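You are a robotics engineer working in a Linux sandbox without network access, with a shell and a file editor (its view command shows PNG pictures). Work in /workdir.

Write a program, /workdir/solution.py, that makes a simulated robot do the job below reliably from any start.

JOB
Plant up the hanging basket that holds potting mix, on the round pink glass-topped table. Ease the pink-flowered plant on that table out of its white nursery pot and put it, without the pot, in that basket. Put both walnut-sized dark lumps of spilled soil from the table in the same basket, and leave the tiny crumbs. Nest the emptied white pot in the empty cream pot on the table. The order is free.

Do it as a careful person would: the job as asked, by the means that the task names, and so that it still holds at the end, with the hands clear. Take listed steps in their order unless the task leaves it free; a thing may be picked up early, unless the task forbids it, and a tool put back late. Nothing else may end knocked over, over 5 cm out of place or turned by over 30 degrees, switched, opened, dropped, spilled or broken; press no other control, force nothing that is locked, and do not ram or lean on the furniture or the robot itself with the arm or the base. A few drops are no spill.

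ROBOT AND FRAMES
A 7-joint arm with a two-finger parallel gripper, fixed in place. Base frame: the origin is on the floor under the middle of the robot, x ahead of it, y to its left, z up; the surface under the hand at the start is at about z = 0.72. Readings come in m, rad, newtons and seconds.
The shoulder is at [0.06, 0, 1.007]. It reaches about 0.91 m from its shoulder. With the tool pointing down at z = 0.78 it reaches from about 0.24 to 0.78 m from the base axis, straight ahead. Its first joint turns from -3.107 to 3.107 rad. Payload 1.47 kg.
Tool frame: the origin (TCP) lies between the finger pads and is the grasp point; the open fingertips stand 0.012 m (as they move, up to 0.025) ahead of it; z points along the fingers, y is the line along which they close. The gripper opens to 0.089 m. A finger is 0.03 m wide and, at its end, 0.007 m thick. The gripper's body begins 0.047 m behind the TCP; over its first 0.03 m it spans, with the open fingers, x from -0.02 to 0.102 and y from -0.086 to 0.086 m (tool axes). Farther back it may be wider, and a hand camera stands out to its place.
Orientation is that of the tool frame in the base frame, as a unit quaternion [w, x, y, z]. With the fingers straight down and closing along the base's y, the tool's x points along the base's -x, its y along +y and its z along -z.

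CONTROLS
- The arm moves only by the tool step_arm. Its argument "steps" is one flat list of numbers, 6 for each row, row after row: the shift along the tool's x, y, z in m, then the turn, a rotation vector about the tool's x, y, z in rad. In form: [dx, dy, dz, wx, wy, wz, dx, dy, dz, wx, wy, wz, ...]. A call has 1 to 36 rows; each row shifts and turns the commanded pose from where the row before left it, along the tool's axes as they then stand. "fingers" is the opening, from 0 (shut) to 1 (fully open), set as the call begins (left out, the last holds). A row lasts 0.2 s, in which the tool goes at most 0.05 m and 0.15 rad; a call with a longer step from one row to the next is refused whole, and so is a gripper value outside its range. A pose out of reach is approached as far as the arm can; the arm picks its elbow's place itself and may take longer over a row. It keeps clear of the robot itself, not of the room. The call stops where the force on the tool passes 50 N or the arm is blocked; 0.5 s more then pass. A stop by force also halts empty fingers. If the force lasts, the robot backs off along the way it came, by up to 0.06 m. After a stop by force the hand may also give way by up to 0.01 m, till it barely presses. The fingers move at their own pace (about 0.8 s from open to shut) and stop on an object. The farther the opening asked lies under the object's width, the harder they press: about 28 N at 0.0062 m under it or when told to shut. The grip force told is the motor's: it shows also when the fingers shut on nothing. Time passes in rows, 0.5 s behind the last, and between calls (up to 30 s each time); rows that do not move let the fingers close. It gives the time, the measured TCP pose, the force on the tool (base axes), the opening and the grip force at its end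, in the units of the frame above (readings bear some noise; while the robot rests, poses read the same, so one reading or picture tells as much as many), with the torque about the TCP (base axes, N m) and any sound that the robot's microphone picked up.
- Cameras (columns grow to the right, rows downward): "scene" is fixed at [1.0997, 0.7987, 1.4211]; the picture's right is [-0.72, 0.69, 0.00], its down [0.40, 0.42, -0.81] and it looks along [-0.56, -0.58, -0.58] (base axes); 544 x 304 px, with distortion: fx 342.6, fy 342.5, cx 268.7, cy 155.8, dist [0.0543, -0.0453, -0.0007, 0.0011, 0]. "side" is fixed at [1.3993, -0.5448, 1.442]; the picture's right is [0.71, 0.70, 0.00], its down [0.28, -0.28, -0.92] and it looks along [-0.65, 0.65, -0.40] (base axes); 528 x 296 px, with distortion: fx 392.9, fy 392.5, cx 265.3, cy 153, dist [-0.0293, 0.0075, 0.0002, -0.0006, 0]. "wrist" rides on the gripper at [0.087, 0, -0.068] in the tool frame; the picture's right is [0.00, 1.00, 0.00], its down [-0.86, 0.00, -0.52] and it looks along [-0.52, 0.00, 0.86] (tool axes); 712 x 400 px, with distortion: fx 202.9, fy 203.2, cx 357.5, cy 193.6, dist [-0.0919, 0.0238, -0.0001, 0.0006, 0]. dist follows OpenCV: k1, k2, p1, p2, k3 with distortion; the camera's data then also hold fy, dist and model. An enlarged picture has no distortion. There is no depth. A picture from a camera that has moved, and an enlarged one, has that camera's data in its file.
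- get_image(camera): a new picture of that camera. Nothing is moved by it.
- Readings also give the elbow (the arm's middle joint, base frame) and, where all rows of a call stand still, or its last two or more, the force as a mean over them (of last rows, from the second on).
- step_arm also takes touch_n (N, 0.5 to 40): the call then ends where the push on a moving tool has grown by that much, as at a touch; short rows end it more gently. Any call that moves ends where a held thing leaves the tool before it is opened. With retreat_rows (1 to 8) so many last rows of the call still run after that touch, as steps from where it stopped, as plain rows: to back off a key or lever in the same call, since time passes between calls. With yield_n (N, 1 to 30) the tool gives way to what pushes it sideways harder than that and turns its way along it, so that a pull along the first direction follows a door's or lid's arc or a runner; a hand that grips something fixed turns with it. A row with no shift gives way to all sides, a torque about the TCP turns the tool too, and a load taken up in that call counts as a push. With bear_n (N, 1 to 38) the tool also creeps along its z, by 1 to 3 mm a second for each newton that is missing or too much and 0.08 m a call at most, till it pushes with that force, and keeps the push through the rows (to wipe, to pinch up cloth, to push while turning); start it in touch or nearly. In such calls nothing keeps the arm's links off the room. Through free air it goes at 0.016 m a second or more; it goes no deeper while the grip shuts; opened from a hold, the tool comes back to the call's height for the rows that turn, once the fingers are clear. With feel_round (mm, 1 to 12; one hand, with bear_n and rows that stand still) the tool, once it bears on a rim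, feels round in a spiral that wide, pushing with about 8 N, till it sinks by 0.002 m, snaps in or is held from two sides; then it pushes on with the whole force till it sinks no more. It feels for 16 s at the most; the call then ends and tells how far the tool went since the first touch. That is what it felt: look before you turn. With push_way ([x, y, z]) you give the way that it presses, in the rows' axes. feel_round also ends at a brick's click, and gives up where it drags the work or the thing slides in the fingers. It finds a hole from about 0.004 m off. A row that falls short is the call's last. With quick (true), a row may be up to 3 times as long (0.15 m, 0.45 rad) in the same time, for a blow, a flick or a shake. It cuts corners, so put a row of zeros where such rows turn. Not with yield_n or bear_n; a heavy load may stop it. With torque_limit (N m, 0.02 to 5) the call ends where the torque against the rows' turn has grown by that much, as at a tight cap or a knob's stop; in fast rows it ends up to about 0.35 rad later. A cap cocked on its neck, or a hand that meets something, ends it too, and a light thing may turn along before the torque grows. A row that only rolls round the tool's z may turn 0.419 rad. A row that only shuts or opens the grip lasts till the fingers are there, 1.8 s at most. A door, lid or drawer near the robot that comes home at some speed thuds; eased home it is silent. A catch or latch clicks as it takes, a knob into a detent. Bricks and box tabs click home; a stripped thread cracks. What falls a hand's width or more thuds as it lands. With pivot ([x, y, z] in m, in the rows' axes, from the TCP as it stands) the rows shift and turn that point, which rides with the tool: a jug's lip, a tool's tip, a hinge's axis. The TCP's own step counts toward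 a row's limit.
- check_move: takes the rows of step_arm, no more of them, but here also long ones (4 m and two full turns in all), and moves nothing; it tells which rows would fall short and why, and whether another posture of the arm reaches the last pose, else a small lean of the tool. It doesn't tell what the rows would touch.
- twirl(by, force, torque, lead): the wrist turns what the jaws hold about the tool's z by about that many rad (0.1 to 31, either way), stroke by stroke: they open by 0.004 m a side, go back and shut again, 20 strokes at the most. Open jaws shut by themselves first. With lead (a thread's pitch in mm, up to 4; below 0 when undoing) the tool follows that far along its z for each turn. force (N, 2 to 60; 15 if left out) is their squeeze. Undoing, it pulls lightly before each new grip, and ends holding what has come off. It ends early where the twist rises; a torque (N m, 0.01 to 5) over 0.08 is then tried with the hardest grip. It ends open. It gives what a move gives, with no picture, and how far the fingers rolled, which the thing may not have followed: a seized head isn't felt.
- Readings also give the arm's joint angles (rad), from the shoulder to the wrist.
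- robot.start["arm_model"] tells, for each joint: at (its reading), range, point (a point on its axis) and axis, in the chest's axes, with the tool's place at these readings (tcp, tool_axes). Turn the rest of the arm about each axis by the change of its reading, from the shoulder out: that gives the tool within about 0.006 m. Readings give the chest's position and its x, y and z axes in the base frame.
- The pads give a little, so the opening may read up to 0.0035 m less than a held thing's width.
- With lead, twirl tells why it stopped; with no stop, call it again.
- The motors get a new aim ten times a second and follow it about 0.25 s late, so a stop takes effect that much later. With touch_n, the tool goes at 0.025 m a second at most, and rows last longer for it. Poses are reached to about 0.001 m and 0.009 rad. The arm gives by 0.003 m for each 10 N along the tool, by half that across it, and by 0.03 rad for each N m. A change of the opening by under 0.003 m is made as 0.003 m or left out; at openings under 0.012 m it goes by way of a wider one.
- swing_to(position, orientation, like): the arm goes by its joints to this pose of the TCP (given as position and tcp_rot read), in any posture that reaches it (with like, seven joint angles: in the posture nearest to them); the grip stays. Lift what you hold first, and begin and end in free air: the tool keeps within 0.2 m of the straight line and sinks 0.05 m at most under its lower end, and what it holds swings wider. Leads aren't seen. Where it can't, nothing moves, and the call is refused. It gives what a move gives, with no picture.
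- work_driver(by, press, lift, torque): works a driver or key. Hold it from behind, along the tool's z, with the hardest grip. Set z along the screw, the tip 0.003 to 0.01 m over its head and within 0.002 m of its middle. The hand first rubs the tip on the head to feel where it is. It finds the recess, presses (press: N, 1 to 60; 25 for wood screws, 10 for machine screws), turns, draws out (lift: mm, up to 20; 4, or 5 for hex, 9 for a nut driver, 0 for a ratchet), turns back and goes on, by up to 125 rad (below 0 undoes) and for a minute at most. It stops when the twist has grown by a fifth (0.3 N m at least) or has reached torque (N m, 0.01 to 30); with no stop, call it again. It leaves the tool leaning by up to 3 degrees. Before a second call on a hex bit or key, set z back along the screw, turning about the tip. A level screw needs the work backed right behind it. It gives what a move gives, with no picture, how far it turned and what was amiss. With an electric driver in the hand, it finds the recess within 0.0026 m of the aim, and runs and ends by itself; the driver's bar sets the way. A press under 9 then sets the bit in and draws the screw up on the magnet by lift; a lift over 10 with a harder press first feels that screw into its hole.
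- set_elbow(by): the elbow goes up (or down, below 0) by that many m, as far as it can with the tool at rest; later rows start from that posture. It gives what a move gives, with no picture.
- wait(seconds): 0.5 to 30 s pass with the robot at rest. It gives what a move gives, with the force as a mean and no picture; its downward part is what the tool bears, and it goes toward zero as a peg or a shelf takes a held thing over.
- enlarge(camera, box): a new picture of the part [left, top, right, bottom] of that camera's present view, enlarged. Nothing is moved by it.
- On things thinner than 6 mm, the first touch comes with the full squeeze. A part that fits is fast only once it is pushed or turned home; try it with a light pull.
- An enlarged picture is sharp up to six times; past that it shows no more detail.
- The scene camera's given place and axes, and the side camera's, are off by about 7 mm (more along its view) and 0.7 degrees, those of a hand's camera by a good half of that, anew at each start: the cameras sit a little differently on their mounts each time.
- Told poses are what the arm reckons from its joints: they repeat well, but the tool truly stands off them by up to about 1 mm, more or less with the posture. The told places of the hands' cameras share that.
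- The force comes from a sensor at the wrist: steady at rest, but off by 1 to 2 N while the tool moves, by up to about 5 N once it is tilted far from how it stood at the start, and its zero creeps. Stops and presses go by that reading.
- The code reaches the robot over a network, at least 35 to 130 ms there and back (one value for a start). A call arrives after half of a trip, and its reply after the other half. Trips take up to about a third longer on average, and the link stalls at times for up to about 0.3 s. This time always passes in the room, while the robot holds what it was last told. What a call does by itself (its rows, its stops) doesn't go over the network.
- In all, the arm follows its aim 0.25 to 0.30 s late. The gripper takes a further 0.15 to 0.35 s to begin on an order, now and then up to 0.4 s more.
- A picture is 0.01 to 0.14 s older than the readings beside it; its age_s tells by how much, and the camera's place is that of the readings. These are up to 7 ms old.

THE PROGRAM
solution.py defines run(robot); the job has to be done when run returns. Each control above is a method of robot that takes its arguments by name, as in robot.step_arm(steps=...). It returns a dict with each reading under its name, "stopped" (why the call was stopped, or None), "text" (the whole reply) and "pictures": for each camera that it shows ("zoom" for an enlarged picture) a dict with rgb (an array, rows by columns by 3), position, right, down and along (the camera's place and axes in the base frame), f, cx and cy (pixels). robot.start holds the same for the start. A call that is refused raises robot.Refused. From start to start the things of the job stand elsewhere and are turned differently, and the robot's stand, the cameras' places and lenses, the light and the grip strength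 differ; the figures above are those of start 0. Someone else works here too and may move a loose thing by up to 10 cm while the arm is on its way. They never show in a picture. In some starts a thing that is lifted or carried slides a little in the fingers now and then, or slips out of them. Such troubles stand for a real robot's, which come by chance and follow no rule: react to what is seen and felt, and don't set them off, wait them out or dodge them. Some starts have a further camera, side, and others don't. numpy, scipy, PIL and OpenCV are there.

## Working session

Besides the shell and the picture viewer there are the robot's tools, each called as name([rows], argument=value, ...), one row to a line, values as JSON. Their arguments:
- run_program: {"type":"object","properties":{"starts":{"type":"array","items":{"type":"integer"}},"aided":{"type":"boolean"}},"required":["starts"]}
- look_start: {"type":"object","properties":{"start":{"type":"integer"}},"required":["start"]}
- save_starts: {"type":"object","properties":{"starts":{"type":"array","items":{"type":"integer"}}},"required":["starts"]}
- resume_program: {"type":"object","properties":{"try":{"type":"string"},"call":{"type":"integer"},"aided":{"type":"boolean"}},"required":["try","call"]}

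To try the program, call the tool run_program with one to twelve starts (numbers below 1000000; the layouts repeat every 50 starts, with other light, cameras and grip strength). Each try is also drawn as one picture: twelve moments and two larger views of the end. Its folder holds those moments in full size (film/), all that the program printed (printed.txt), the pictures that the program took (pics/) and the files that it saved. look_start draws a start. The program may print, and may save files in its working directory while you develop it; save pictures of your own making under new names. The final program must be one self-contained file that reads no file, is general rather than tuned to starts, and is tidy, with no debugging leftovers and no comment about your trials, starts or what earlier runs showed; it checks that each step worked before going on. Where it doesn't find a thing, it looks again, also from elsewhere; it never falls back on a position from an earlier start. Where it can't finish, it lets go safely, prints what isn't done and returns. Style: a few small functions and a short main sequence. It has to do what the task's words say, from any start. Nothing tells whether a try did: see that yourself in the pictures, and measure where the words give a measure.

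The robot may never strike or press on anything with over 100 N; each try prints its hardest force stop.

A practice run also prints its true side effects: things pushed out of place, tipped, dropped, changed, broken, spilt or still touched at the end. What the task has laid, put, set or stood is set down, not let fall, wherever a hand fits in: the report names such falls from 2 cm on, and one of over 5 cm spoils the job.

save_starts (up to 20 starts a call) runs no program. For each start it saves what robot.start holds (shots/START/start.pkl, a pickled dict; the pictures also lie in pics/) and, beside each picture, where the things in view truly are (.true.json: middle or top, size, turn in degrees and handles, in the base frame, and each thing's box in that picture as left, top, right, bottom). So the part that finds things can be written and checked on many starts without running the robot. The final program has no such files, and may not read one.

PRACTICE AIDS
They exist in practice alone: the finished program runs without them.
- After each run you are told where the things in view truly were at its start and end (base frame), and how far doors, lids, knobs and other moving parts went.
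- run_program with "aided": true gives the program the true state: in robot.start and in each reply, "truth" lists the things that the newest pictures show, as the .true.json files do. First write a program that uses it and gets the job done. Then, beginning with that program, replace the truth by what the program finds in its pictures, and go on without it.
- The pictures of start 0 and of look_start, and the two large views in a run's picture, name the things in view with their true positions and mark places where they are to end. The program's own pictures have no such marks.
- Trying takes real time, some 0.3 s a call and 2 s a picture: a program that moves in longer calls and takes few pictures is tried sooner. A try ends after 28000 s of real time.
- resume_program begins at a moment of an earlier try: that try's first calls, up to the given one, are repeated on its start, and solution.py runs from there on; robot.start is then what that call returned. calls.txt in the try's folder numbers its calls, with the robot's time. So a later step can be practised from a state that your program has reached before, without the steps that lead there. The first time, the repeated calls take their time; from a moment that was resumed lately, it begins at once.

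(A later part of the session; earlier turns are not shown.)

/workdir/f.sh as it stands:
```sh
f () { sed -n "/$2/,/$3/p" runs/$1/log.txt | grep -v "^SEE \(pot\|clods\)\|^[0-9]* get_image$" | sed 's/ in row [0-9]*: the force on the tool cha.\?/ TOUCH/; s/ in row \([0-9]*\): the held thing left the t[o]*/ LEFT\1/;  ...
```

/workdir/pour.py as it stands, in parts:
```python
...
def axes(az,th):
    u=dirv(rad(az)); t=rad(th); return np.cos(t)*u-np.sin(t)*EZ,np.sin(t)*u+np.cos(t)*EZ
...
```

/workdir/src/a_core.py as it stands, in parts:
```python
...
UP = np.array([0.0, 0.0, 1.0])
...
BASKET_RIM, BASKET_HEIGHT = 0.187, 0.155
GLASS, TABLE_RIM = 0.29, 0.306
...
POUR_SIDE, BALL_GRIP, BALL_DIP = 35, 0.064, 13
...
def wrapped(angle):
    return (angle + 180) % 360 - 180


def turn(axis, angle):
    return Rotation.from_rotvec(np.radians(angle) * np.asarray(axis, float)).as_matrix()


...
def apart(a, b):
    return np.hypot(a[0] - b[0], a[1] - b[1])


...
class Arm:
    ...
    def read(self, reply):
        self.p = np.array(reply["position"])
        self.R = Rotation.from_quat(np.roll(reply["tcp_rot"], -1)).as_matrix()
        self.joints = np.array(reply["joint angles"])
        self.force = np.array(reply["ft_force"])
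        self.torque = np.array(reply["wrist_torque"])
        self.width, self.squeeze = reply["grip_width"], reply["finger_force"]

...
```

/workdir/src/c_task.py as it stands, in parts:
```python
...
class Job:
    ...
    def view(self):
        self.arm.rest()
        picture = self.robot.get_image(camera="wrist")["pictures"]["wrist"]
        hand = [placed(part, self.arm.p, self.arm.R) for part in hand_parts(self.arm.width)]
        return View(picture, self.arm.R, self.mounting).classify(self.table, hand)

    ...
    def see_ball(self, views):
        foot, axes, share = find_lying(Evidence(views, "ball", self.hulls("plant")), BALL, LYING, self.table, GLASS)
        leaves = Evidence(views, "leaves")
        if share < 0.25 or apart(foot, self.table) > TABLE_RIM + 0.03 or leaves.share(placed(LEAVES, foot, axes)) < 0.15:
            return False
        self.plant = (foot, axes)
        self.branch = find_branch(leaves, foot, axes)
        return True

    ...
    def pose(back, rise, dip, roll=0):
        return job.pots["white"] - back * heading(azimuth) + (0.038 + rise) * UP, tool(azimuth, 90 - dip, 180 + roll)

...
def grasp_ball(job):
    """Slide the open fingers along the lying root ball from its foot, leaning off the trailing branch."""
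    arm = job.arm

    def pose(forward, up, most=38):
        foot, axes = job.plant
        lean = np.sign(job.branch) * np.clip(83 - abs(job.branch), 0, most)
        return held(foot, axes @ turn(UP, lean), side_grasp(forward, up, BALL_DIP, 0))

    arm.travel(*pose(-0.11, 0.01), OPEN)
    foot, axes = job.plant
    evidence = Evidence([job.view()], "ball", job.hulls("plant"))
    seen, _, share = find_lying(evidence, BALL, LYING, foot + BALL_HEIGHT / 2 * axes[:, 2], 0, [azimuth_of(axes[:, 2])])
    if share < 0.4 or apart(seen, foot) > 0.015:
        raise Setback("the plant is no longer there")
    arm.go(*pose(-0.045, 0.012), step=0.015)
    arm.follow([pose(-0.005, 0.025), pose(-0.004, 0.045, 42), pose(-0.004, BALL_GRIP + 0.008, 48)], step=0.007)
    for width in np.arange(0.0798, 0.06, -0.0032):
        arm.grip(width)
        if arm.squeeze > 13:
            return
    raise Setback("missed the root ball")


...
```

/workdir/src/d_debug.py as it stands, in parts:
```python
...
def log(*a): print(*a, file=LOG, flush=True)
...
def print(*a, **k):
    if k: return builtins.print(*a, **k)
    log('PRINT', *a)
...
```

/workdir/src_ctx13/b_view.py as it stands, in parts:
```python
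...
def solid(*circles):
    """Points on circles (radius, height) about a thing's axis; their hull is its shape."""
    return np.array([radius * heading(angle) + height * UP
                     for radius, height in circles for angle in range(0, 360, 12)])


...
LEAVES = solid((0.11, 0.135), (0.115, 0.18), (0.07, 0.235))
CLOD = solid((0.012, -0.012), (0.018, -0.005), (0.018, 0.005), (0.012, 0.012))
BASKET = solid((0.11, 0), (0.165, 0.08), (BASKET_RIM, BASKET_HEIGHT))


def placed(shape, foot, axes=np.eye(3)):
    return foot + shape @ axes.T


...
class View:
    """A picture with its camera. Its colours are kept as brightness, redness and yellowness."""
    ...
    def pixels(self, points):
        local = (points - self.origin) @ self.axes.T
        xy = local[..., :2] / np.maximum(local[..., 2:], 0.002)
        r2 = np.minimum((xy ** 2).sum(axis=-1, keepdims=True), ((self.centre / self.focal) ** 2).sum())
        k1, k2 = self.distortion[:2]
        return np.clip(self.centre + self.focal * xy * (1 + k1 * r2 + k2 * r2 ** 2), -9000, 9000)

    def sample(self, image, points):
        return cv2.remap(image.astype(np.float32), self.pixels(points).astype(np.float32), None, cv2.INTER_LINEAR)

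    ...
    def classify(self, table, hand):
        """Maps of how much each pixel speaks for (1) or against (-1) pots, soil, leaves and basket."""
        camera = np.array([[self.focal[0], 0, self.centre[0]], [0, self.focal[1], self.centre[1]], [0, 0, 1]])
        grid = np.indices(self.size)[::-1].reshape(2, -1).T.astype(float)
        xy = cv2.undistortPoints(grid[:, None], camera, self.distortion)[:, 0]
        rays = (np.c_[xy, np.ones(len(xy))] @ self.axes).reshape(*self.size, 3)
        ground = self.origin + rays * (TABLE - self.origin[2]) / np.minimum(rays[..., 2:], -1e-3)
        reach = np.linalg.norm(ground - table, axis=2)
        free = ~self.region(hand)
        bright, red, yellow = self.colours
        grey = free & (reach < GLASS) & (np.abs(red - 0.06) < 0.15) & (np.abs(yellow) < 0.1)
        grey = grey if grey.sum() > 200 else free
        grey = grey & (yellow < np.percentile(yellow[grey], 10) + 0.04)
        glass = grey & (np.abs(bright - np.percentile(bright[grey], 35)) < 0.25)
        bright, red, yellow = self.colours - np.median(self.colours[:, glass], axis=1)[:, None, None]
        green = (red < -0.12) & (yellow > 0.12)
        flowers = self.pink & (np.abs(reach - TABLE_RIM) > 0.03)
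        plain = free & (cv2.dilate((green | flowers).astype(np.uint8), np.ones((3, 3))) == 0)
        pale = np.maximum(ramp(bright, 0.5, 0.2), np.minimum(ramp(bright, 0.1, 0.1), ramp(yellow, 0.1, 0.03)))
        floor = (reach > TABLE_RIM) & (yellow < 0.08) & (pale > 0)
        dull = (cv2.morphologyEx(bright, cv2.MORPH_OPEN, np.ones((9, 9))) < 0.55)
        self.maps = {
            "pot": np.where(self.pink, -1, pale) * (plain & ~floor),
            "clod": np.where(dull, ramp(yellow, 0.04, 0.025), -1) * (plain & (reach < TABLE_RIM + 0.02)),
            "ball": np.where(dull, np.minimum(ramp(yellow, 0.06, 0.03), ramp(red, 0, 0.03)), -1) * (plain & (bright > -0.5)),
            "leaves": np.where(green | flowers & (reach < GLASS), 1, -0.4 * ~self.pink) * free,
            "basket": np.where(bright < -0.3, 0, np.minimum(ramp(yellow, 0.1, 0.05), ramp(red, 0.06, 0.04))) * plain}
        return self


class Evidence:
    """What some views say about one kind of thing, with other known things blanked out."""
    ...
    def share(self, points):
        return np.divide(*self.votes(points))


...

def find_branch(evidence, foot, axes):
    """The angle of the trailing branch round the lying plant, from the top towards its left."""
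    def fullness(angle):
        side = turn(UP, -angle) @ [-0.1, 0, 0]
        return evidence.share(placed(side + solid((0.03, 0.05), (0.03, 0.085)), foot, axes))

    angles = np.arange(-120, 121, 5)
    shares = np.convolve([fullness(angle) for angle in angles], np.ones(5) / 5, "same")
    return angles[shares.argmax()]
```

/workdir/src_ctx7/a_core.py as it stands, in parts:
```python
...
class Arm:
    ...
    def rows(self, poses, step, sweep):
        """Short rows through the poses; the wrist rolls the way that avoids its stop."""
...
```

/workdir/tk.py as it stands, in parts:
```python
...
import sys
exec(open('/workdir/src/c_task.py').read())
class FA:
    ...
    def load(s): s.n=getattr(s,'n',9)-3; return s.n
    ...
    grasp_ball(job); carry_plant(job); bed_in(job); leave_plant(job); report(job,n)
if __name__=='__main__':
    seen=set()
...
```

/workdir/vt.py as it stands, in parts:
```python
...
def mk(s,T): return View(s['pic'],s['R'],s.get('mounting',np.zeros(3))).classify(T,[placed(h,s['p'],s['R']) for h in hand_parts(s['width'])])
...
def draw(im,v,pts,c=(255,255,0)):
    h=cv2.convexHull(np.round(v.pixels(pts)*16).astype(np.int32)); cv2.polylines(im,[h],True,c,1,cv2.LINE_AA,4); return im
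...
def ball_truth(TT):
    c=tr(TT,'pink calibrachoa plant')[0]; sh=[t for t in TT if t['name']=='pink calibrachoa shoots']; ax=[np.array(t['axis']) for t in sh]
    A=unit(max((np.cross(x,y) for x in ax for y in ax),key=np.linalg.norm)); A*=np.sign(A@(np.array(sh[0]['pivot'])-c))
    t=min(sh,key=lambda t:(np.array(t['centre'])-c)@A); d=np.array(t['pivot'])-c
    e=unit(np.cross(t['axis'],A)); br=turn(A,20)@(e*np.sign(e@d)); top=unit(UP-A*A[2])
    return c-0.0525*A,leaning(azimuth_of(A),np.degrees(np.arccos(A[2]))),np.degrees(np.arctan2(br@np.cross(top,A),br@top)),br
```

```bash
cd /workdir; python3 - <<'E'
import glob,re
for d in sorted(glob.glob('runs/11[2-4]*'))+glob.glob('runs/103_start36')+glob.glob('runs/104_start40'):
    try: L=open(d+'/log.txt').read().split('\n')
    except: continue
    for i,l in enumerate(L):
        if l=='PHASE pour':
            row=[]
            for m in L[i-1:i+16]:
                if m.startswith('PHASE stand'): break
                w=re.search(r'F\S+,(\S+) w([\d.]+)/(\d+)',m); t=re.search(r'pot\(\S+ \S+ \S+ t(\d+)',m)
                if w: row.append('%3s'%(w.group(1)))
            print(d[5:].replace('_start','/'),' '.join(row))
E
. ./f.sh; f 112_start46 "PHASE grasp_potted" "PHASE stand_pot" 40 150 | tail -22;  f 114_start57 "PHASE pour" "PHASE stand_pot" 40 150
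```

```text
112/34  -4  -4  -4  -3  -3  -2  -2  -2   0   2   1  -0  -0  -0  -0
112/38  -7  -7  -6  -4  -4  -2  -2  -1  -0   1   0  -1  -2  -5  -5
112/41  -4  -3  -3  -2  -2  -2  -1  -2  -2   0   1   0   0   0  -0
112/45  -6  -5  -4  -3  -2  -2  -3  -1  -0   0  -0  -0  -1  -2  -2
112/46  -5  -5  -4  -3  -3  -2  -3  -3  -3  -3   0  -1  -1  -1  -1
112/47  -2  -3  -3  -2  -2  -1  -1  -1  -1  -1   1   1  -0   1   1
112/48  -7  -6  -5  -4  -3  -3  -3  -3  -1   3  -1  -1  -2  -3  -3
112/49  -2  -2  -3  -2  -3  -3  -3  -2  -1   2   0  -0   0   3   3
113/49  -1  -2  -3  -3  -2  -3  -2  -2  -0   2   0   0   1   3   3
113/50  -5  -5  -4  -3  -3  -3  -3  -2  -1   1  -1  -1  -0  -1  -1
113/51  -5  -5  -4  -3  -3  -3  -2  -2  -0   2  -0  -1  -1  -1  -1
113/52  -4  -4  -4  -4  -3  -3  -2  -2  -3  -3   1  -1  -1  -0  -0
113/53  -4  -3  -4  -2  -2   0  -2   0   0   2   1   0  -0   0   0
113/54  -3  -2  -4  -3  -3  -2  -2  -2  -2   0  -0  -0  -0   1   1
113/55  -5  -5  -4  -4  -4  -4  -4  -4  -4   1  -0  -2  -0   0   0
113/56  -4  -4  -4  -3  -3   2  -2  -2  -0   2   1  -0  -0  -0  -0
114/51  -5  -5  -4  -3  -3  -3  -2  -2  -0   2   0  -1  -1  -1  -1
114/53  -3  -3  -3  -3  -2  -3  -2  -2   0   3   1   0  -0   0   0
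114/57  -4  -4  -4  -3  -2  -3  -2  -2  -2   0   1  -0  -0  -0  -0
114/58  -1   8  -2  -1  -1   0   0   0   2  14   2  -1  -3   1   1
114/59  -4  -4  -4  -3  -2  -2  -2  -2  -0   1   1  -0  -0   0  -0
114/60  -4  -4  -4  -3  -2  -3  -3  -1  -1   2   0  -0  -0  -1  -0
103/36  -4   4  -2  -2  -2  -2  -2  -2  -2  -2   0   0   0   0   0
104/40  -2  -2  -2  -1  -2  -2  -1   1   1   1   4   2   1   0   1
102 (430 132 759) F1,-0,-1 w88.8/0 
103 (408 162 758) F1,-1,-1 w88.8/0  pl(403 168 779 t5 y-40) pot(404 166 784 t4 y-161)
104 (408 162 758) F1,-0,-1 w85.7/19  sh[-11]
105 (407 162 778) F0,0,-4 w88.1/25  pl(401 170 791 t29 y-37) pot(401 170 796 t29 y-155)
106 (407 162 778) F0,0,-5 w88.3/26 
PHASE pour
107 (420 -12 779) F0,0,-5 w88.3/26  pl(414 -3 792 t29 y-36) pot(415 -3 797 t29 y-155)
108 (422 32 796) F0,-0,-4 w88.8/26  pl(425 48 796 t77 y-22) pot(426 52 800 t77 y173) sh[-21]
109 (427 44 802) F1,0,-3 w88.1/24  pl(432 62 799 t88 y-17) pot(432 63 799 t90 y164) sh[-29]
110 (432 51 835) F0,-0,-3 w88.3/26  pl(439 77 825 t101 y-13) pot(436 69 827 t104 y159) sh[-26]
111 (430 50 852) F0,-0,-2 w88.3/26  pl(439 78 836 t105 y-16) pot(434 66 841 t110 y152) sh[-23]
112 (420 28 850) F0,-0,-3 w84.0/15  pl(438 79 826 t98 y-23) pot(422 44 838 t108 y151) sh[-15]
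113 (406 1 842) F0,-0,-3 w84.0/14  pl(437 78 811 t89 y-28) pot(408 17 830 t108 y151)
114 (399 -11 820) F0,-0,-3 w84.0/14  pl(432 70 796 t80 y-31) pot(402 6 809 t106 y152)
115 (392 -26 802) F0,-0,-3 w84.0/14  pl(428 63 781 t73 y-34) pot(395 -9 792 t104 y153)
116 (373 -65 798) F0,0,0 w84.0/14  pl(422 70 770 t68 y-40) pot(376 -47 788 t105 y155)
117 (364 -80 818) F0,-0,-1 w84.0/14  pot(367 -62 809 t103 y156)
118 (492 -104 818) F0,0,-1 w84.0/14  pot(495 -84 822 t63 y172)
PHASE right_pot
119 (572 -16 780) F0,1,-1 w84.0/14  cl49(599 407 801 t30 y-16) pot(570 -5 798 t14 y172)
120 (572 -16 780) F0,0,-1 w84.0/14 
PHASE stand_pot
PHASE pour
127 (347 53 779) F-0,0,-4 w85.6/20  pl(343 61 799 t5 y-41) pot(343 60 804 t5 y-163)
128 (349 98 795) F0,0,-4 w88.8/26  pl(355 118 800 t59 y-52) pot(356 120 805 t59 y162)
129 (354 110 802) F-0,-0,-3 w88.8/26  pl(361 130 799 t81 y-34) pot(363 134 803 t80 y158) sh[-24]
130 (358 116 836) F0,-0,-2 w88.8/26  pl(365 138 827 t96 y-19) pot(366 140 830 t96 y154) sh[-32]
131 (358 116 852) F-0,0,-3 w83.5/15  pl(378 163 831 t100 y-30) pot(365 138 840 t103 y148) sh[-11]
132 (347 93 850) F-0,-0,-2 w83.5/15  pl(375 159 824 t98 y-28) pot(354 115 838 t102 y148) sh[-15]
133 (332 68 842) F0,-0,-2 w83.5/15  pl(372 154 813 t91 y-31) pot(340 90 831 t102 y148) sh[-12]
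134 (327 53 820) F-0,-0,-2 w83.5/15  pl(368 142 798 t82 y-34) pot(334 76 809 t102 y150)
135 (321 40 802) F0,0,0 w83.5/15  pl(360 145 770 t69 y-44) pot(326 64 791 t109 y158)
136 (299 0 798) F-0,0,1 w83.5/15  pot(306 23 787 t104 y155)
137 (293 -15 818) F0,0,-0 w83.5/14  pot(299 9 809 t102 y155)
138 (422 -39 819) F-0,0,-0 w83.5/14  pot(426 -14 828 t61 y169)
PHASE right_pot
139 (500 52 781) F-0,0,-0 w83.5/15  pot(498 62 806 t11 y169)
140 (500 52 781) F-0,0,-0 w83.5/15 
PHASE stand_pot
```

```bash
cd /workdir; . ./f.sh; f 114_start53 "PHASE grasp_ball" "END" 30 150; f 114_start51 "PHASE grasp_ball" "END" 90 150 | grep -v "1070)\|1069)\|1071)"; f 114_start59 "SEE ball" "END" 70 150 | grep -v "1070)\|1069)\|1071)"
```

```text
PHASE grasp_ball
178 (366 81 1070) F-0,-0,0 w88.8/0 
179 (365 79 836) F-0,0,0 w88.8/0 
180 (365 79 837) F-0,-0,0 w88.8/0 
182 (352 123 790) F-0,0,1 w88.8/0 
183 (382 188 781) F-1,-0,0 w88.8/1  sh[-14]
184 (382 189 781) F-3,-0,4 w86.1/17  sh[-13]
SEE g79.8:86.1/17
PHASE carry_plant
185 (347 153 876) F-0,-0,-3 w88.0/26  pl(348 150 848 t14 y-50)
186 (661 558 971) F0,-0,-3 w87.2/24  pl(660 555 945 t17 y-76)
187 (653 561 915) F1,-3,-1 w86.8/24  pl(653 552 891 t25 y-75)
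PHASE bed_in
188 (653 560 914) F1,-2,-1 w86.8/24 
189 (653 561 900) F0,-2,-2 w86.8/24 TOUCH pl(653 551 876 t26 y-75) sh[-20]
190 (652 561 896) F-0,-0,-3 w86.8/22  pl(652 551 872 t26 y-75) sh[-24]
191 (651 558 891) F0,-0,-2 w86.8/23  pl(651 549 867 t26 y-75) sh[-25]
192 (652 556 885) F-0,-1,-2 w86.8/23  pl(651 546 861 t26 y-75) sh[-29]
193 (649 555 880) F0,-1,-1 w86.8/23  pl(649 545 857 t26 y-75) sh[-32]
194 (649 553 876) F-0,-1,0 w86.8/23  pl(649 543 852 t26 y-75) sh[-34]
195 (647 552 872) F-0,-1,3 w86.8/23  pl(647 542 848 t26 y-75) sh[-37]
196 (648 549 867) F1,-2,4 w85.5/16  pl(646 539 845 t25 y-73) sh[-35]
197 (647 547 861) F1,-1,4 w84.8/16  pl(644 537 840 t27 y-71) cl41(524 477 797 t32 y156) sh[-38]
198 (646 547 860) F2,-2,4 w84.8/16  sh[-38]
PHASE leave_plant
199 (646 546 860) F1,-2,2 w88.8/0  pl(643 535 843 t24 y-67) sh[-27]
200 (645 548 860) F0,-1,0 w88.8/0  pl(644 536 844 t25 y-55) cl49(526 426 823 t16 y-164) sh[-24]
201 (616 404 1024) F-0,-0,0 w88.8/0  pl(659 535 841 t37 y-45)
202 (613 390 1110) F-0,-0,-0 w88.8/0 
203 (578 318 1070) F-0,0,0 w88.8/0 
PHASE grasp_ball
187 (385 126 837) F0,0,-0 w88.3/0 
188 (385 125 838) F0,0,-0 w88.3/0 
190 (376 169 790) F0,-0,-0 w88.3/0 
191 (412 230 782) F0,-1,-1 w88.3/0  sh[-11, -11]
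192 (412 229 782) F-2,-2,0 w84.0/21  sh[-11]
SEE g79.8:84.0/21
PHASE carry_plant
193 (374 199 839) F0,-0,-1 w80.0/0 LEFT9 pl(381 231 770 t69 y-31) sh[-12]
194 (374 199 839) F0,-0,-1 w80.0/0  sh[-12]
PRINT plant_up: it slipped out of the fingers
PHASE stand_clear
195 (376 82 916) F1,0,-1 w80.0/0  sh[-12]
200 get_image sh[-12]
204 get_image sh[-12]
SEE ball ok (1 -1 1) daz 0 tilt 68 branch 45/38 0.85 0.71
208 get_image sh[-12]
212 get_image sh[-12]
SEE ball ok (0 -1 1) daz -0 tilt 68 branch 45/38 0.81
PHASE grasp_ball
214 (411 136 837) F0,-0,-1 w88.8/0  sh[-12]
215 (411 135 837) F0,0,-0 w88.8/0  sh[-12]
216 get_image sh[-12]
217 (384 173 790) F0,0,-0 w88.8/0  sh[-12]
218 (388 242 779) F-5,-6,-3 w88.8/0  sh[-13]
219 (388 242 780) F-4,-6,-0 w84.4/21  sh[-13]
SEE g79.8:84.4/21
PHASE carry_plant
220 (370 200 877) F0,0,-4 w85.9/20  pl(369 209 858 t3 y-41)
221 (692 596 969) F1,-0,-4 w84.4/18  pl(693 600 953 t11 y-75)
222 (686 596 914) F2,-2,-2 w84.8/18  pl(689 600 898 t14 y-76)
PHASE bed_in
223 (685 597 914) F2,-2,-2 w84.8/18 
224 (685 599 892) F0,1,-2 w84.4/18 TOUCH pl(687 600 876 t19 y-76) sh[-20]
225 (685 595 887) F0,0,-2 w84.4/18  pl(688 596 872 t18 y-76) sh[-23]
226 (683 595 881) F0,-1,-2 w84.4/19  pl(686 596 866 t19 y-76) sh[-26]
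227 (683 593 877) F0,-0,-1 w84.4/18  pl(686 594 862 t19 y-76) sh[-29]
228 (682 591 871) F0,-0,1 w84.4/18  pl(685 592 856 t19 y-76) sh[-32]
229 (681 590 868) F0,0,3 w84.4/18  pl(683 590 853 t20 y-76) sh[-35]
230 (681 586 863) F1,-0,4 w84.4/21  pl(683 587 848 t20 y-75) sh[-36]
231 (681 588 862) F1,-1,4 w84.4/21  sh[-38]
232 (680 587 861) F2,0,3 w84.4/22  cl49(562 511 802 t22 y-12) sh[-38]
233 (680 588 861) F1,-0,2 w84.4/22  sh[-38]
PHASE leave_plant
234 (680 587 861) F2,0,0 w88.8/0  sh[-28]
235 (680 587 863) F2,-0,0 w88.8/0  pl(682 591 850 t24 y-65) sh[-28]
236 (652 444 1023) F1,0,-0 w88.8/0  pl(695 584 847 t25 y-60)
237 (650 429 1109) F1,0,-0 w88.8/0 
SEE planted ok  0.93 0.35
END tilt 25 [0.29 0.31 0.91]
SEE ball ok (1 -2 1) daz 1 tilt 69 branch 110/24 0.79
PHASE grasp_ball
179 (357 158 859) F0,0,0 w88.8/0 
180 (357 158 859) F0,-0,0 w88.8/0 
182 (374 172 800) F-11,-6,8 w90.0/2  pl(428 212 772 t66 y-61) bk(646 488 798 t0 y-36) cl49(569 518 802 t13 y-178) cl41(567 458 823 t27 y-100) sh[11]
183 (435 210 777) F-9,-11,0 w88.8/0  pl(486 239 774 t62 y-95) bk(678 507 801 t2 y-28) cl49(599 527 807 t15 y-171) cl41(605 468 828 t26 y-95) pot(702 1
184 (434 211 777) F-8,-10,-1 w80.0/0  sh[29]
185 (435 211 778) F-8,-10,-0 w76.8/0  sh[28]
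186 (435 212 777) F-9,-10,0 w73.2/1  pot(702 123 821 t7 y177) sh[28]
SEE g73.4:73.2/1
187 (434 212 778) F-9,-8,-0 w71.2/2  cr(699 125 785 t7 y-37) sh[28]
SEE g70.2:71.2/2
188 (434 213 778) F-10,-7,1 w68.4/3  pot(702 119 822 t8 y177) sh[28]
SEE g67.0:68.4/3
189 (434 213 778) F-10,-8,1 w64.7/3  cr(700 122 787 t9 y-37) sh[28]
SEE g63.8:64.7/3
190 (434 213 779) F-9,-7,1 w62.0/3  pl(489 236 775 t59 y-96) sh[27]
SEE g60.6:62.0/3
PRINT plant_up: missed the root ball
PHASE stand_clear
191 (432 210 777) F-6,-6,1 w61.2/1 TOUCH pl(486 231 775 t60 y-98) cl49(600 522 804 t14 y-170) cl41(606 463 825 t28 y-95) pot(704 111 823 t13 y177) cr(
192 (431 208 777) F-1,-1,0 w75.7/0  pl(486 229 772 t66 y-91) bk(679 504 798 t0 y-25) cl41(605 461 822 t29 y-94) pot(706 127 821 t6 y174) cr(703 129 78
193 (419 201 917) F0,0,0 w75.7/0  pl(482 225 770 t69 y-85) pot(699 134 817 t0 y170) cr(699 134 781 t0 y-44) sh[-16]
198 get_image sh[-16]
202 get_image sh[-16]
SEE ball ok (-0 -3 1) daz -1 tilt 68 branch 20/7 0.89 0.70
206 get_image sh[-16]
SEE ball ok (-2 -3 1) daz 0 tilt 68 branch 20/7 0.47
PHASE grasp_ball
212 (408 156 837) F0,0,0 w88.8/0  sh[-16]
213 (408 156 837) F0,0,0 w88.8/0  sh[-16]
214 get_image sh[-16]
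215 (429 197 790) F0,-0,0 w88.8/0  sh[-16]
216 (499 219 782) F0,0,-1 w88.8/0  pl(503 231 769 t71 y-95) pot(718 123 823 t13 y169) cr(712 128 788 t12 y-46) sh[-22, -15]
217 (497 218 782) F-2,-1,0 w80.3/2  pl(504 236 769 t70 y-97) sh[-22, -13]
SEE g79.8:80.3/2
218 (497 218 782) F0,-1,0 w80.3/18  sh[-22, -13]
219 (497 218 782) F0,-0,0 w80.3/18  sh[-22, -13]
SEE g76.6:80.3/18
PHASE carry_plant
220 (448 219 877) F-0,0,-3 w78.8/18  pl(463 238 874 t12 y-77) bk(670 509 798 t0 y-32) cl49(593 535 802 t13 y-177) cl41(591 476 822 t29 y-101) pot(699 
221 (697 597 970) F0,0,-2 w78.8/18  pl(704 618 965 t15 y-58)
222 (689 600 914) F0,0,-3 w78.8/18  pl(697 621 907 t13 y-58)
PHASE bed_in
223 (689 600 913) F0,0,-3 w78.8/19 
224 (689 599 881) F-0,-1,-1 w78.8/18 TOUCHpl(697 620 875 t13 y-58)
225 (688 597 876) F0,-0,-1 w78.8/19  pl(696 618 870 t13 y-58)
226 (688 596 871) F-1,-1,-0 w78.8/18  pl(696 617 865 t13 y-58)
227 (686 594 866) F-1,-0,1 w78.8/19  pl(694 615 860 t13 y-59) cl41(593 474 820 t33 y-111)
228 (686 591 862) F-1,-1,1 w78.8/18  pl(694 612 855 t13 y-58) cl41(595 472 819 t34 y-122)
229 (686 592 861) F0,-1,1 w78.8/19 
230 (686 593 861) F0,-1,0 w78.8/18 
231 (686 592 861) F-0,-1,-0 w78.8/19 
232 (685 592 861) F-0,-0,0 w78.8/19 
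233 (686 592 862) F-0,-1,-0 w78.8/18 
```

```bash
cd /workdir; cat vt.py; ls runs/114_start59/*.pkl | sed 's/.*\///' | tr '\n' ' '; ls runs/1*/snap*grasp_ball.pkl | wc -l; ls runs/*/snap*see_ball.pkl | wc -l
```

```text
from tools import *
import time
exec(open('/workdir/src/a_core.py').read()+open('/workdir/src/b_view.py').read())
np.set_printoptions(precision=3,suppress=True,linewidth=200)
def tr(T,n): return [np.array(t['centre']) for t in T if t['name']==n]
def layout(n):
    T=truth(n); P=at_height(tr(T,'pink calibrachoa nursery pot')[0],TABLE); B=at_height(tr(T,'planted hanging basket')[0],TABLE)
    return dict(P=P,B=B,T=P+0.1795*heading(azimuth_of(B-P)-10.7),C=at_height(tr(T,'spare nursery pot')[0],TABLE),clods=tr(T,'soil clod'))
def mk(s,T): return View(s['pic'],s['R'],s.get('mounting',np.zeros(3))).classify(T,[placed(h,s['p'],s['R']) for h in hand_parts(s['width'])])
def paint(m): return np.dstack([np.clip(-m,0,1)*160,np.clip(m,0,1)*255,0*m]).astype(np.uint8)
def draw(im,v,pts,c=(255,255,0)):
    h=cv2.convexHull(np.round(v.pixels(pts)*16).astype(np.int32)); cv2.polylines(im,[h],True,c,1,cv2.LINE_AA,4); return im
def layout(n):
    T=truth(n); P=at_height(tr(T,'pink calibrachoa nursery pot')[0],TABLE); B=at_height(tr(T,'planted hanging basket')[0],TABLE)
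    return dict(P=P,B=B,T=P+0.1825*heading(azimuth_of(B-P)-14.75),C=at_height(tr(T,'spare nursery pot')[0],TABLE),clods=tr(T,'soil clod'))
def ball_truth(TT):
    c=tr(TT,'pink calibrachoa plant')[0]; sh=[t for t in TT if t['name']=='pink calibrachoa shoots']; ax=[np.array(t['axis']) for t in sh]
    A=unit(max((np.cross(x,y) for x in ax for y in ax),key=np.linalg.norm)); A*=np.sign(A@(np.array(sh[0]['pivot'])-c))
    t=min(sh,key=lambda t:(np.array(t['centre'])-c)@A); d=np.array(t['pivot'])-c
    e=unit(np.cross(t['axis'],A)); br=turn(A,20)@(e*np.sign(e@d)); top=unit(UP-A*A[2])
    return c-0.0525*A,leaning(azimuth_of(A),np.degrees(np.arccos(A[2]))),np.degrees(np.arctan2(br@np.cross(top,A),br@top)),br
snap01_see_table.pkl snap02_see_table.pkl snap03_see_mounting.pkl snap04_see_mounting.pkl snap05_see_mounting.pkl snap06_see_table.pkl snap07_see_table.pkl snap08_see_clods.pkl snap09_see_clods.pkl snap10_measure_clod.pkl snap11_grasp_clod.pkl snap12_see_clods.pkl snap13_see_clods.pkl snap14_measure_clod.pkl snap15_grasp_clod.pkl snap16_see_clods.pkl snap17_see_clods.pkl snap18_lambda.pkl snap19_lambda.pkl snap20_see_potted.pkl snap21_see_potted.pkl snap22_see_again.pkl snap23_see_again.pkl snap24_see_pots.pkl snap25_see_pots.pkl snap26_pinch_pot.pkl snap27_see_ball.pkl snap28_see_ball.pkl snap29_grasp_ball.pkl snap30_see_ball.pkl snap31_see_ball.pkl snap32_see_ball.pkl snap33_see_ball.pkl snap34_grasp_ball.pkl snap35_see_planted.pkl snap36_see_planted.pkl zoom041.pkl zoom071.pkl 51
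201
```

```bash
cd /workdir; cat > tb.py <<'E'
from vt import *
import glob,re
def cases():
    for d in sorted(glob.glob('runs/1*')):
        S={int(f.split('snap')[1][:2]):f for f in glob.glob(d+'/snap*')}
        for k,f in sorted(S.items()):
            if f.endswith('grasp_ball.pkl') and 'see_ball' in S[k-1] and 'see_ball' in S[k-2]:
                ss=[pickle.load(open(S[j],'rb')) for j in (k-2,k-1,k)]
                T=None
                for s in ss:
                    try: T=ball_truth(s['truth']); break
                    except Exception: pass
                if T is None: continue
                yield d[5:].replace('_start','/'),ss,T
if __name__=='__main__':
    ims=[]
    for name,ss,T in cases():
        if name in('114/59','114/51','113/53') :
            row=[]
            for s in ss:
                v=mk(s,s['table']); im=s['pic']['rgb'].copy(); foot,axes=ss[2]['plant']
                g=im.copy(); g[v.maps['leaves']>0]=(0.5*g[v.maps['leaves']>0]+[0,120,0]).astype(np.uint8)
                for a,c in((T[2],(255,255,0)),(110,(255,0,0))):
                    draw(im,v,placed(turn(UP,-a)@[-0.1,0,0]+solid((0.03,0.05),(0.03,0.085)),foot,axes),c)
                c=v.pixels(foot+0.1*axes[:,2]).astype(int); x=np.clip(c[0]-110,0,712-220); y=np.clip(c[1]-110,0,400-220)
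                row.append(cv2.resize(im[y:y+220,x:x+220],(400,400)) if s is not ss[2] else im[:,156:556])
            ims.append(np.hstack(row)); print(name,T[2])
    Image.fromarray(np.vstack(ims[:1]+ims[3:4]+ims[1:2])).save('o1.png')
E
python3 tb.py
```

```text
113/53 21.54135198910994
114/51 28.310565858210023
114/51 38.22616607050876
114/59 24.092141810083138
114/59 6.717596733878324<string>:45: RuntimeWarning: invalid value encountered in divide
```

View /workdir/o1.png

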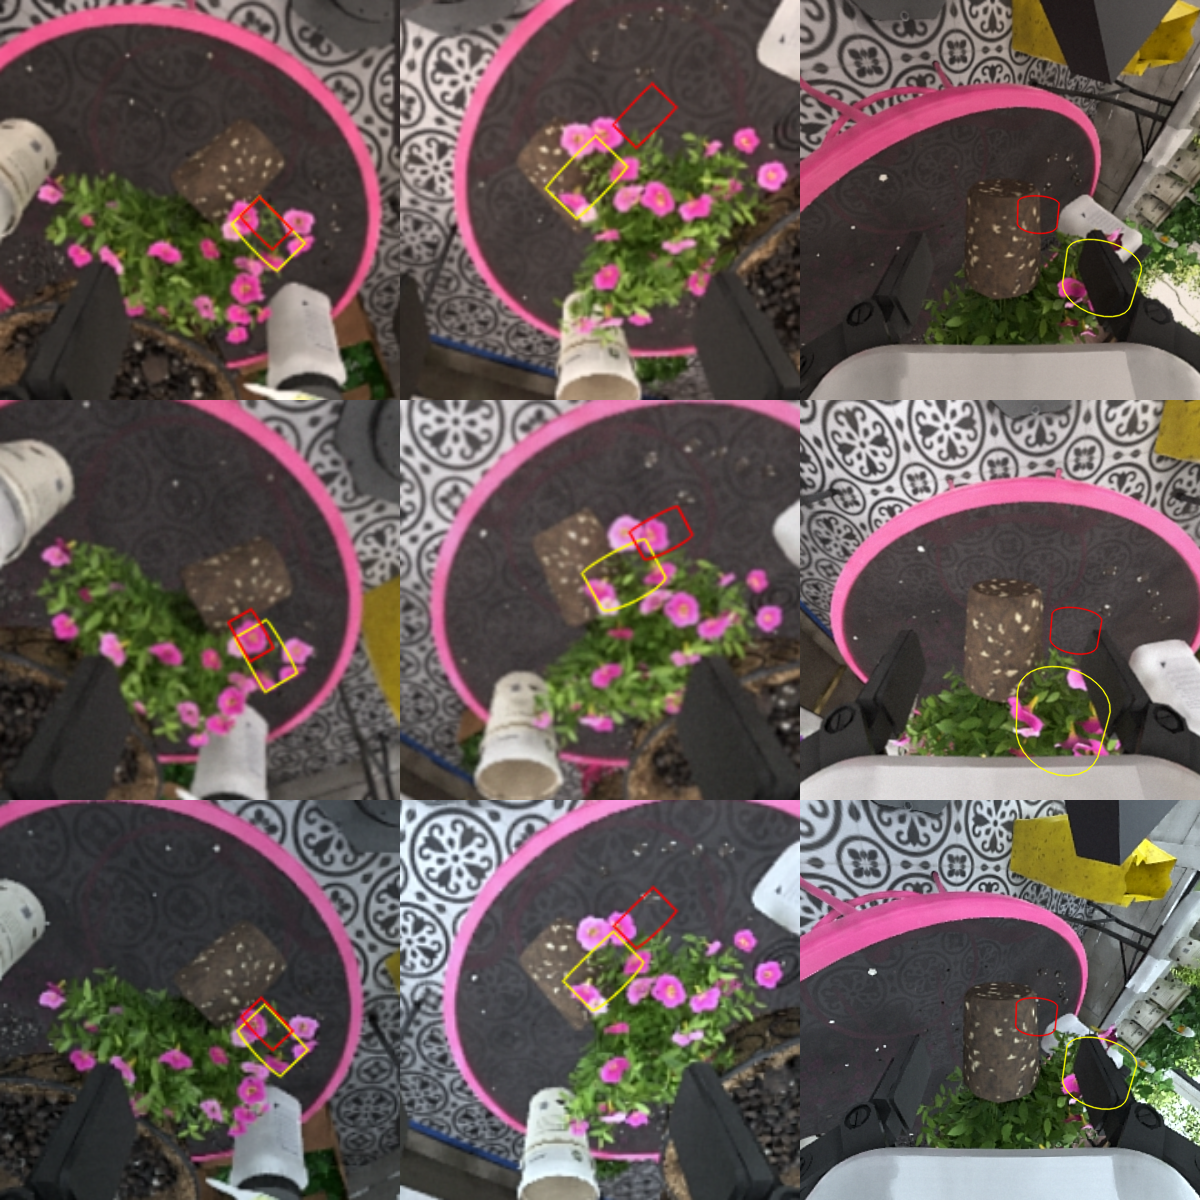

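```bash
cd /workdir; cat > tb2.py <<'E'
from tb import *
C=[]
for name,ss,T in cases():
    if not np.isfinite(T[2]): continue
    vs=[mk(s,s['table']) for s in ss]
    for v in vs: v.maps={'leaves':v.maps['leaves'].astype(np.float16)}; v.colours=None
    C.append((name,vs,ss[2]['plant'],T))
pickle.dump([(n,[v.__dict__ for v in vs],p,T) for n,vs,p,T in C],open('branch_cases.pkl','wb'))
# voxel map in the plant frame: x along -branch direction
g=np.arange(-0.16,0.161,0.004); rows=[]
for kind in ('leaves','pink'):
    row=[]
    for h in (0.02,0.04,0.06,0.08,0.1,0.12):
        X,Y=np.meshgrid(g,g); P=np.dstack([X,Y,0*X+h]); acc=0;n=0
        for name,vs,pl,T in C:
            foot,axes,b,_=T
            W=foot+P@(axes@turn(UP,-b)).T
            for v in vs[:2]:
                m=v.maps['leaves']>0 if kind=='leaves' else v.pink
                acc=acc+v.sample(m,W);n+=1
        im=(255*acc/n).astype(np.uint8); im=cv2.applyColorMap(cv2.resize(im,(243,243),interpolation=cv2.INTER_NEAREST),cv2.COLORMAP_JET)[...,::-1].copy()
        cv2.circle(im,(121,121),75,(255,255,255),1); cv2.line(im,(0,121),(242,121),(255,255,255),1); row.append(im)
        k=np.unravel_index((acc/n).argmax(),acc.shape); print(kind,h,X[k].round(3),Y[k].round(3),(acc/n).max().round(2))
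    rows.append(np.hstack(row))
Image.fromarray(np.vstack(rows)).save('o1.png'); print(len(C),np.sort([c[3][2] for c in C]).round())
E
python3 tb2.py 2>&1 | grep -v Warn
```

```text
leaves 0.02 -0.02 0.16 0.25
leaves 0.04 -0.088 0.032 0.93
leaves 0.06 -0.104 0.036 0.91
leaves 0.08 -0.068 0.008 0.98
leaves 0.1 -0.088 0.052 0.95
leaves 0.12 -0.072 -0.044 1.0
pink 0.02 0.036 -0.16 0.36
pink 0.04 -0.092 0.028 0.95
pink 0.06 -0.112 0.032 0.96
pink 0.08 -0.12 0.016 0.94
pink 0.1 -0.108 0.016 0.94
pink 0.12 -0.1 0.024 0.95
47 [  7.  21.  22.  22.  23.  23.  23.  24.  24.  24.  24.  24.  25.  25.  26.  26.  27.  27.  27.  27.  27.  28.  28.  28.  29.  29.  29.  30.  30.  30.  30.  30.  30.  30.  31.  31.  31.  31.  32.
  32.  33.  34.  36.  36.  38.  96. 101.]
```

View /workdir/o1.png

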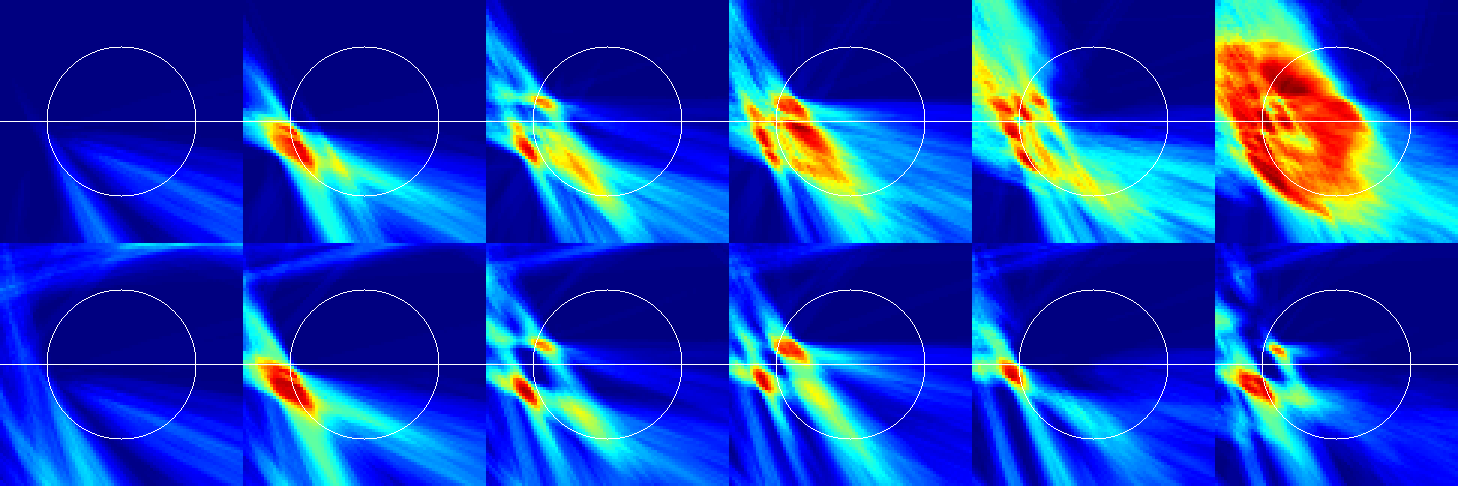

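```bash
cd /workdir; cat > tb3.py <<'E'
from tb import *
C=[]
for n,vd,p,T in pickle.load(open('branch_cases.pkl','rb')):
    vs=[]
    for d in vd:
        v=View.__new__(View); v.__dict__.update(d); v.maps={'leaves':d['maps']['leaves'].astype(np.float32)}; v.fl=(v.pink&(v.maps['leaves']>0)).astype(np.float32); vs.append(v)
    C.append((n,vs,p,T))
def mean_at(P,blur=2):
    acc=0
    for name,vs,pl,T in C:
        foot,axes,b,_=T; W=foot+P@(axes@turn(UP,-b)).T
        for v in vs[:2]:
            if not hasattr(v,'b'): v.b=cv2.GaussianBlur(v.fl,(0,0),3)
            acc=acc+v.sample(v.b,W)
    return acc/(2*len(C))
if __name__=='__main__':
    g=np.arange(-0.15,0.151,0.004); hs=np.arange(0.02,0.26,0.004); X,Y=np.meshgrid(g,g)
    V=np.array([mean_at(np.dstack([X,Y,0*X+h])) for h in hs]); G=np.array([np.dstack([X,Y,0*X+h]) for h in hs])
    B=[]
    for k in range(14):
        i=np.unravel_index(V.argmax(),V.shape); print(G[i],V[i].round(2)); B.append(G[i]); V[np.linalg.norm(G-G[i],axis=3)<0.028]=0
    np.save('bloss.npy',B)
E
python3 tb3.py
```

```text
[-0.086 -0.022  0.072] 0.9
[-0.106  0.026  0.116] 0.88
[-0.098  0.038  0.048] 0.84
[-0.074 -0.05   0.144] 0.79
[-0.11   0.022  0.084] 0.78
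[-0.118  0.018  0.048] 0.76
[-0.114  0.042  0.144] 0.76
[-0.074  0.134  0.148] 0.74
[-0.074  0.054  0.044] 0.72
[-0.082  0.122  0.184] 0.72
[-0.05   0.15   0.152] 0.68
[-0.086  0.046  0.12 ] 0.67
[-0.122  0.006  0.104] 0.66
[-0.062 -0.006  0.076] 0.63
```

```bash
cd /workdir; cat > tb4.py <<'E'
from tb3 import *
def est(vs,foot,axes,Bl,blur,mode):
    angles=np.arange(-180,180)
    pts=np.array([placed(Bl,foot,axes@turn(UP,-a)) for a in angles])
    L=[v.sample(cv2.GaussianBlur(v.fl if mode&1 else v.pink.astype(np.float32),(0,0),blur),pts) for v in vs]
    s=(np.minimum(*L) if mode&2 else sum(L)/2).mean(axis=1); k=s.argmax()
    far=np.abs(wrapped(angles-angles[k]))>20
    return angles[k],s[k],s[far].max()
B=np.load('bloss.npy')
for nm,Bl in (('3',B[[0,1,2]]),('4',B[[0,1,2,3]]),('6',B[[0,1,2,3,5,7]])):
  for mode in (0,1,2,3):
    r=np.array([np.r_[est(vs[:2],*pl,Bl,3,mode),T[2]] for n,vs,pl,T in C]); e=r[:,0]-r[:,3]
    print(nm,mode,'err mean %.1f sd %.1f max %.0f'%(e.mean(),e.std(),np.abs(e).max()),'peak min %.2f'%r[:,1].min(),'margin',np.sort(r[:,1]-r[:,2])[:4])
E
python3 tb4.py
```

```text
3 0 err mean -1.7 sd 9.4 max 48 peak min 0.44 margin [0.042 0.08  0.348 0.357]
3 1 err mean -0.0 sd 2.0 max 6 peak min 0.37 margin [0.078 0.093 0.208 0.304]
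3 2 err mean -0.8 sd 7.8 max 52 peak min 0.25 margin [0.039 0.052 0.506 0.509]
3 3 err mean 0.1 sd 2.0 max 6 peak min 0.21 margin [0.104 0.15  0.187 0.466]
4 0 err mean -1.7 sd 9.3 max 48 peak min 0.33 margin [0.019 0.055 0.373 0.388]
4 1 err mean 0.0 sd 1.6 max 6 peak min 0.28 margin [0.064 0.083 0.238 0.336]
4 2 err mean -0.8 sd 7.6 max 52 peak min 0.19 margin [0.029 0.04  0.518 0.547]
4 3 err mean 0.2 sd 1.3 max 5 peak min 0.16 margin [0.077 0.14  0.211 0.518]
6 0 err mean -0.9 sd 7.7 max 48 peak min 0.29 margin [0.03  0.031 0.367 0.396]
6 1 err mean -0.1 sd 3.6 max 21 peak min 0.21 margin [0.01  0.066 0.222 0.36 ]
6 2 err mean -0.4 sd 7.1 max 46 peak min 0.14 margin [0.014 0.036 0.372 0.392]
6 3 err mean 0.3 sd 1.8 max 5 peak min 0.11 margin [0.052 0.095 0.141 0.356]
```

```bash
cd /workdir; python3 - <<'E'
b=open('src/b_view.py').read()
b=b.replace('''BASKET = solid((0.11, 0), (0.165, 0.08), (BASKET_RIM, BASKET_HEIGHT))
''','''BASKET = solid((0.11, 0), (0.165, 0.08), (BASKET_RIM, BASKET_HEIGHT))
# The blossoms on the plant's trailing branch, with the branch towards -x.
BLOSSOMS = np.array([(-0.098, 0.038, 0.048), (-0.086, -0.022, 0.072), (-0.106, 0.026, 0.116), (-0.074, -0.05, 0.144)])
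''')
b=b.replace('''            "basket": np.where(bright''','''            "blossoms": cv2.GaussianBlur(np.float32(flowers & (reach < GLASS)), (0, 0), 3),
            "basket": np.where(bright''')
b=b[:b.index('def find_branch')]+'''def find_branch(views, foot, axes):
    """The angle of the trailing branch round the lying plant, from the top towards its left."""
    angles = np.arange(-130, 131)
    points = np.array([placed(BLOSSOMS, foot, axes @ turn(UP, -angle)) for angle in angles])
    pink = np.array([view.sample(view.maps["blossoms"], points) for view in views])
    return angles[(pink.min(axis=0) + pink.mean(axis=0)).sum(axis=1).argmax()]
'''
open('src/b_view.py','w').write(b)
c=open('src/c_task.py').read()
c=c.replace('''        leaves = Evidence(views, "leaves")
        if share < 0.25 or apart(foot, self.table) > TABLE_RIM + 0.03 or leaves.share(placed(LEAVES, foot, axes)) < 0.15:
''','''        leafy = Evidence(views, "leaves").share(placed(LEAVES, foot, axes))
        if share < 0.25 or leafy < 0.15 or apart(foot, self.table) > TABLE_RIM + 0.03:
''').replace("find_branch(leaves, foot, axes)","find_branch(views, foot, axes)").replace("np.clip(83 - abs(job.branch), 0, most)","np.clip(68 - abs(job.branch), 0, most)").replace("0.045, 42), pose(-0.004, BALL_GRIP + 0.008, 48)","0.045, 42), pose(-0.004, BALL_GRIP + 0.008, 47)")
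open('src/c_task.py','w').write(c)
E
cat > src/p11.py <<'E'
def probe(robot):
    r = robot.get_image(camera="wrist"); s = robot.start
    pickle.dump(dict(pic=r['pictures']['wrist'], truth=r.get('truth'), p=np.array(s['position']), R=Rotation.from_quat(np.roll(s["tcp_rot"], -1)).as_matrix(), width=s['grip_width']), open('hand.pkl', 'wb'))
E
./b.sh a_core.py b_view.py c_task.py d_debug.py p11.py; ls runs/114_start53/calls.txt; sed -n 185,188p runs/114_start53/calls.txt | cut -c1-100
```

```text
runs/114_start53/calls.txt
185 302.6 s step_arm
186 308.0 s step_arm
187 309.7 s step_arm
188 310.8 s wait
```

resume_program(try="114_start53", call=186, aided=true)

```text
start 53: the program ran to its end; ended at 308 s after 1 calls; force stops 0; side effects: pink main is still touched; pink main shoots2 is still touched; picture: runs/115_start53/film.png
truly, at the start (base frame, m): pink calibrachoa plant middle [0.342, 0.228, 0.776], turned -45.0 degrees; planted hanging basket middle [0.608, 0.45, 0.798], turned -35.0 degrees; soil clod middle [0.515, 0.15, 0.736], turned 126.0 degrees; soil clod middle [0.469, 0.071, 0.732], turned 162.0 degrees; pink calibrachoa nursery pot middle [0.342, 0.229, 0.781], turned -165.0 degrees; spare nursery pot middle [0.636, 0.128, 0.781], turned -45.0 degrees; plant label middle [0.346, 0.444, 0.89], turned 51.0 degrees; plant food jar lid middle [0.324, 0.464, 0.88], turned -39.0 degrees; pink calibrachoa shoots middle [0.341, 0.292, 0.901], turned to 0.2 degrees (shut 0.0, open -50.0); pink calibrachoa shoots middle [0.272, 0.237, 0.874], turned to 0.2 degrees (shut 0.0, open -50.0); pink calibrachoa shoots middle [0.403, 0.225, 0.904], turned to 0.1 degrees (shut 0.0, open -50.0); pink calibrachoa shoots middle [0.348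, 0.167, 0.896], turned to 0.1 degrees (shut 0.0, open -50.0); plant food jar middle [0.324, 0.464, 0.803], turned -39.0 degrees
truly, at the end (base frame, m): pink calibrachoa plant middle [0.66, 0.555, 0.945], turned -76.0 degrees; planted hanging basket middle [0.608, 0.45, 0.798], turned -35.0 degrees; soil clod middle [0.526, 0.426, 0.823], turned -164.0 degrees; soil clod middle [0.525, 0.477, 0.797], turned 159.0 degrees; pink calibrachoa nursery pot middle [0.635, 0.126, 0.818], turned 168.0 degrees; spare nursery pot middle [0.635, 0.127, 0.781], turned -45.0 degrees; pink calibrachoa shoots middle [0.615, 0.626, 1.032], turned to 0.3 degrees (shut 0.0, open -50.0); pink calibrachoa shoots middle [0.652, 0.544, 1.08], turned to -7.6 degrees (shut 0.0, open -50.0); pink calibrachoa shoots middle [0.724, 0.555, 1.071], turned to 0.5 degrees (shut 0.0, open -50.0); pink calibrachoa shoots middle [0.705, 0.642, 1.045], turned to 1.0 degrees (shut 0.0, open -50.0); plant label middle [0.346, 0.444, 0.89], turned 51.0 degrees; basket hanger cord middle [0.427, 0.462, 0.723]; plant food jar lid middle [0.324, 0.464, 0.88], turned -39.0 degrees; plant food jar middle [0.324, 0.464, 0.803], turned -39.0 degrees
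truly, parts that move: pink calibrachoa shoots turns from 0 (shut) to -50 (open) degrees: 0.2 at the start, 0.2 to 0.2 on the way, 0.2 at the end; pink calibrachoa shoots turns from 0 (shut) to -50 (open) degrees: 0.2 at the start, 0.2 to 0.2 on the way, 0.2 at the end; pink calibrachoa shoots turns from 0 (shut) to -50 (open) degrees: 0.1 at the start, 0.1 to 0.1 on the way, 0.1 at the end; pink calibrachoa shoots turns from 0 (shut) to -50 (open) degrees: 0.1 at the start, 0.1 to 0.1 on the way, 0.1 at the end; pink calibrachoa shoots turns from 0 (shut) to -50 (open) degrees: -9 at the start, -9 to -9 on the way, -9 at the end; pink calibrachoa shoots turns from 0 (shut) to -50 (open) degrees: 0.2 at the start, 0.2 to 0.2 on the way, 0.2 at the end; pink calibrachoa shoots turns from 0 (shut) to -50 (open) degrees: 0.1 at the start, 0.1 to 0.1 on the way, 0.1 at the end; pink calibrachoa shoots turns from 0 (shut) to -50 (open) degrees: 0.2 at the start, 0.2 to 0.2 on the way, 0.2 at the end
```

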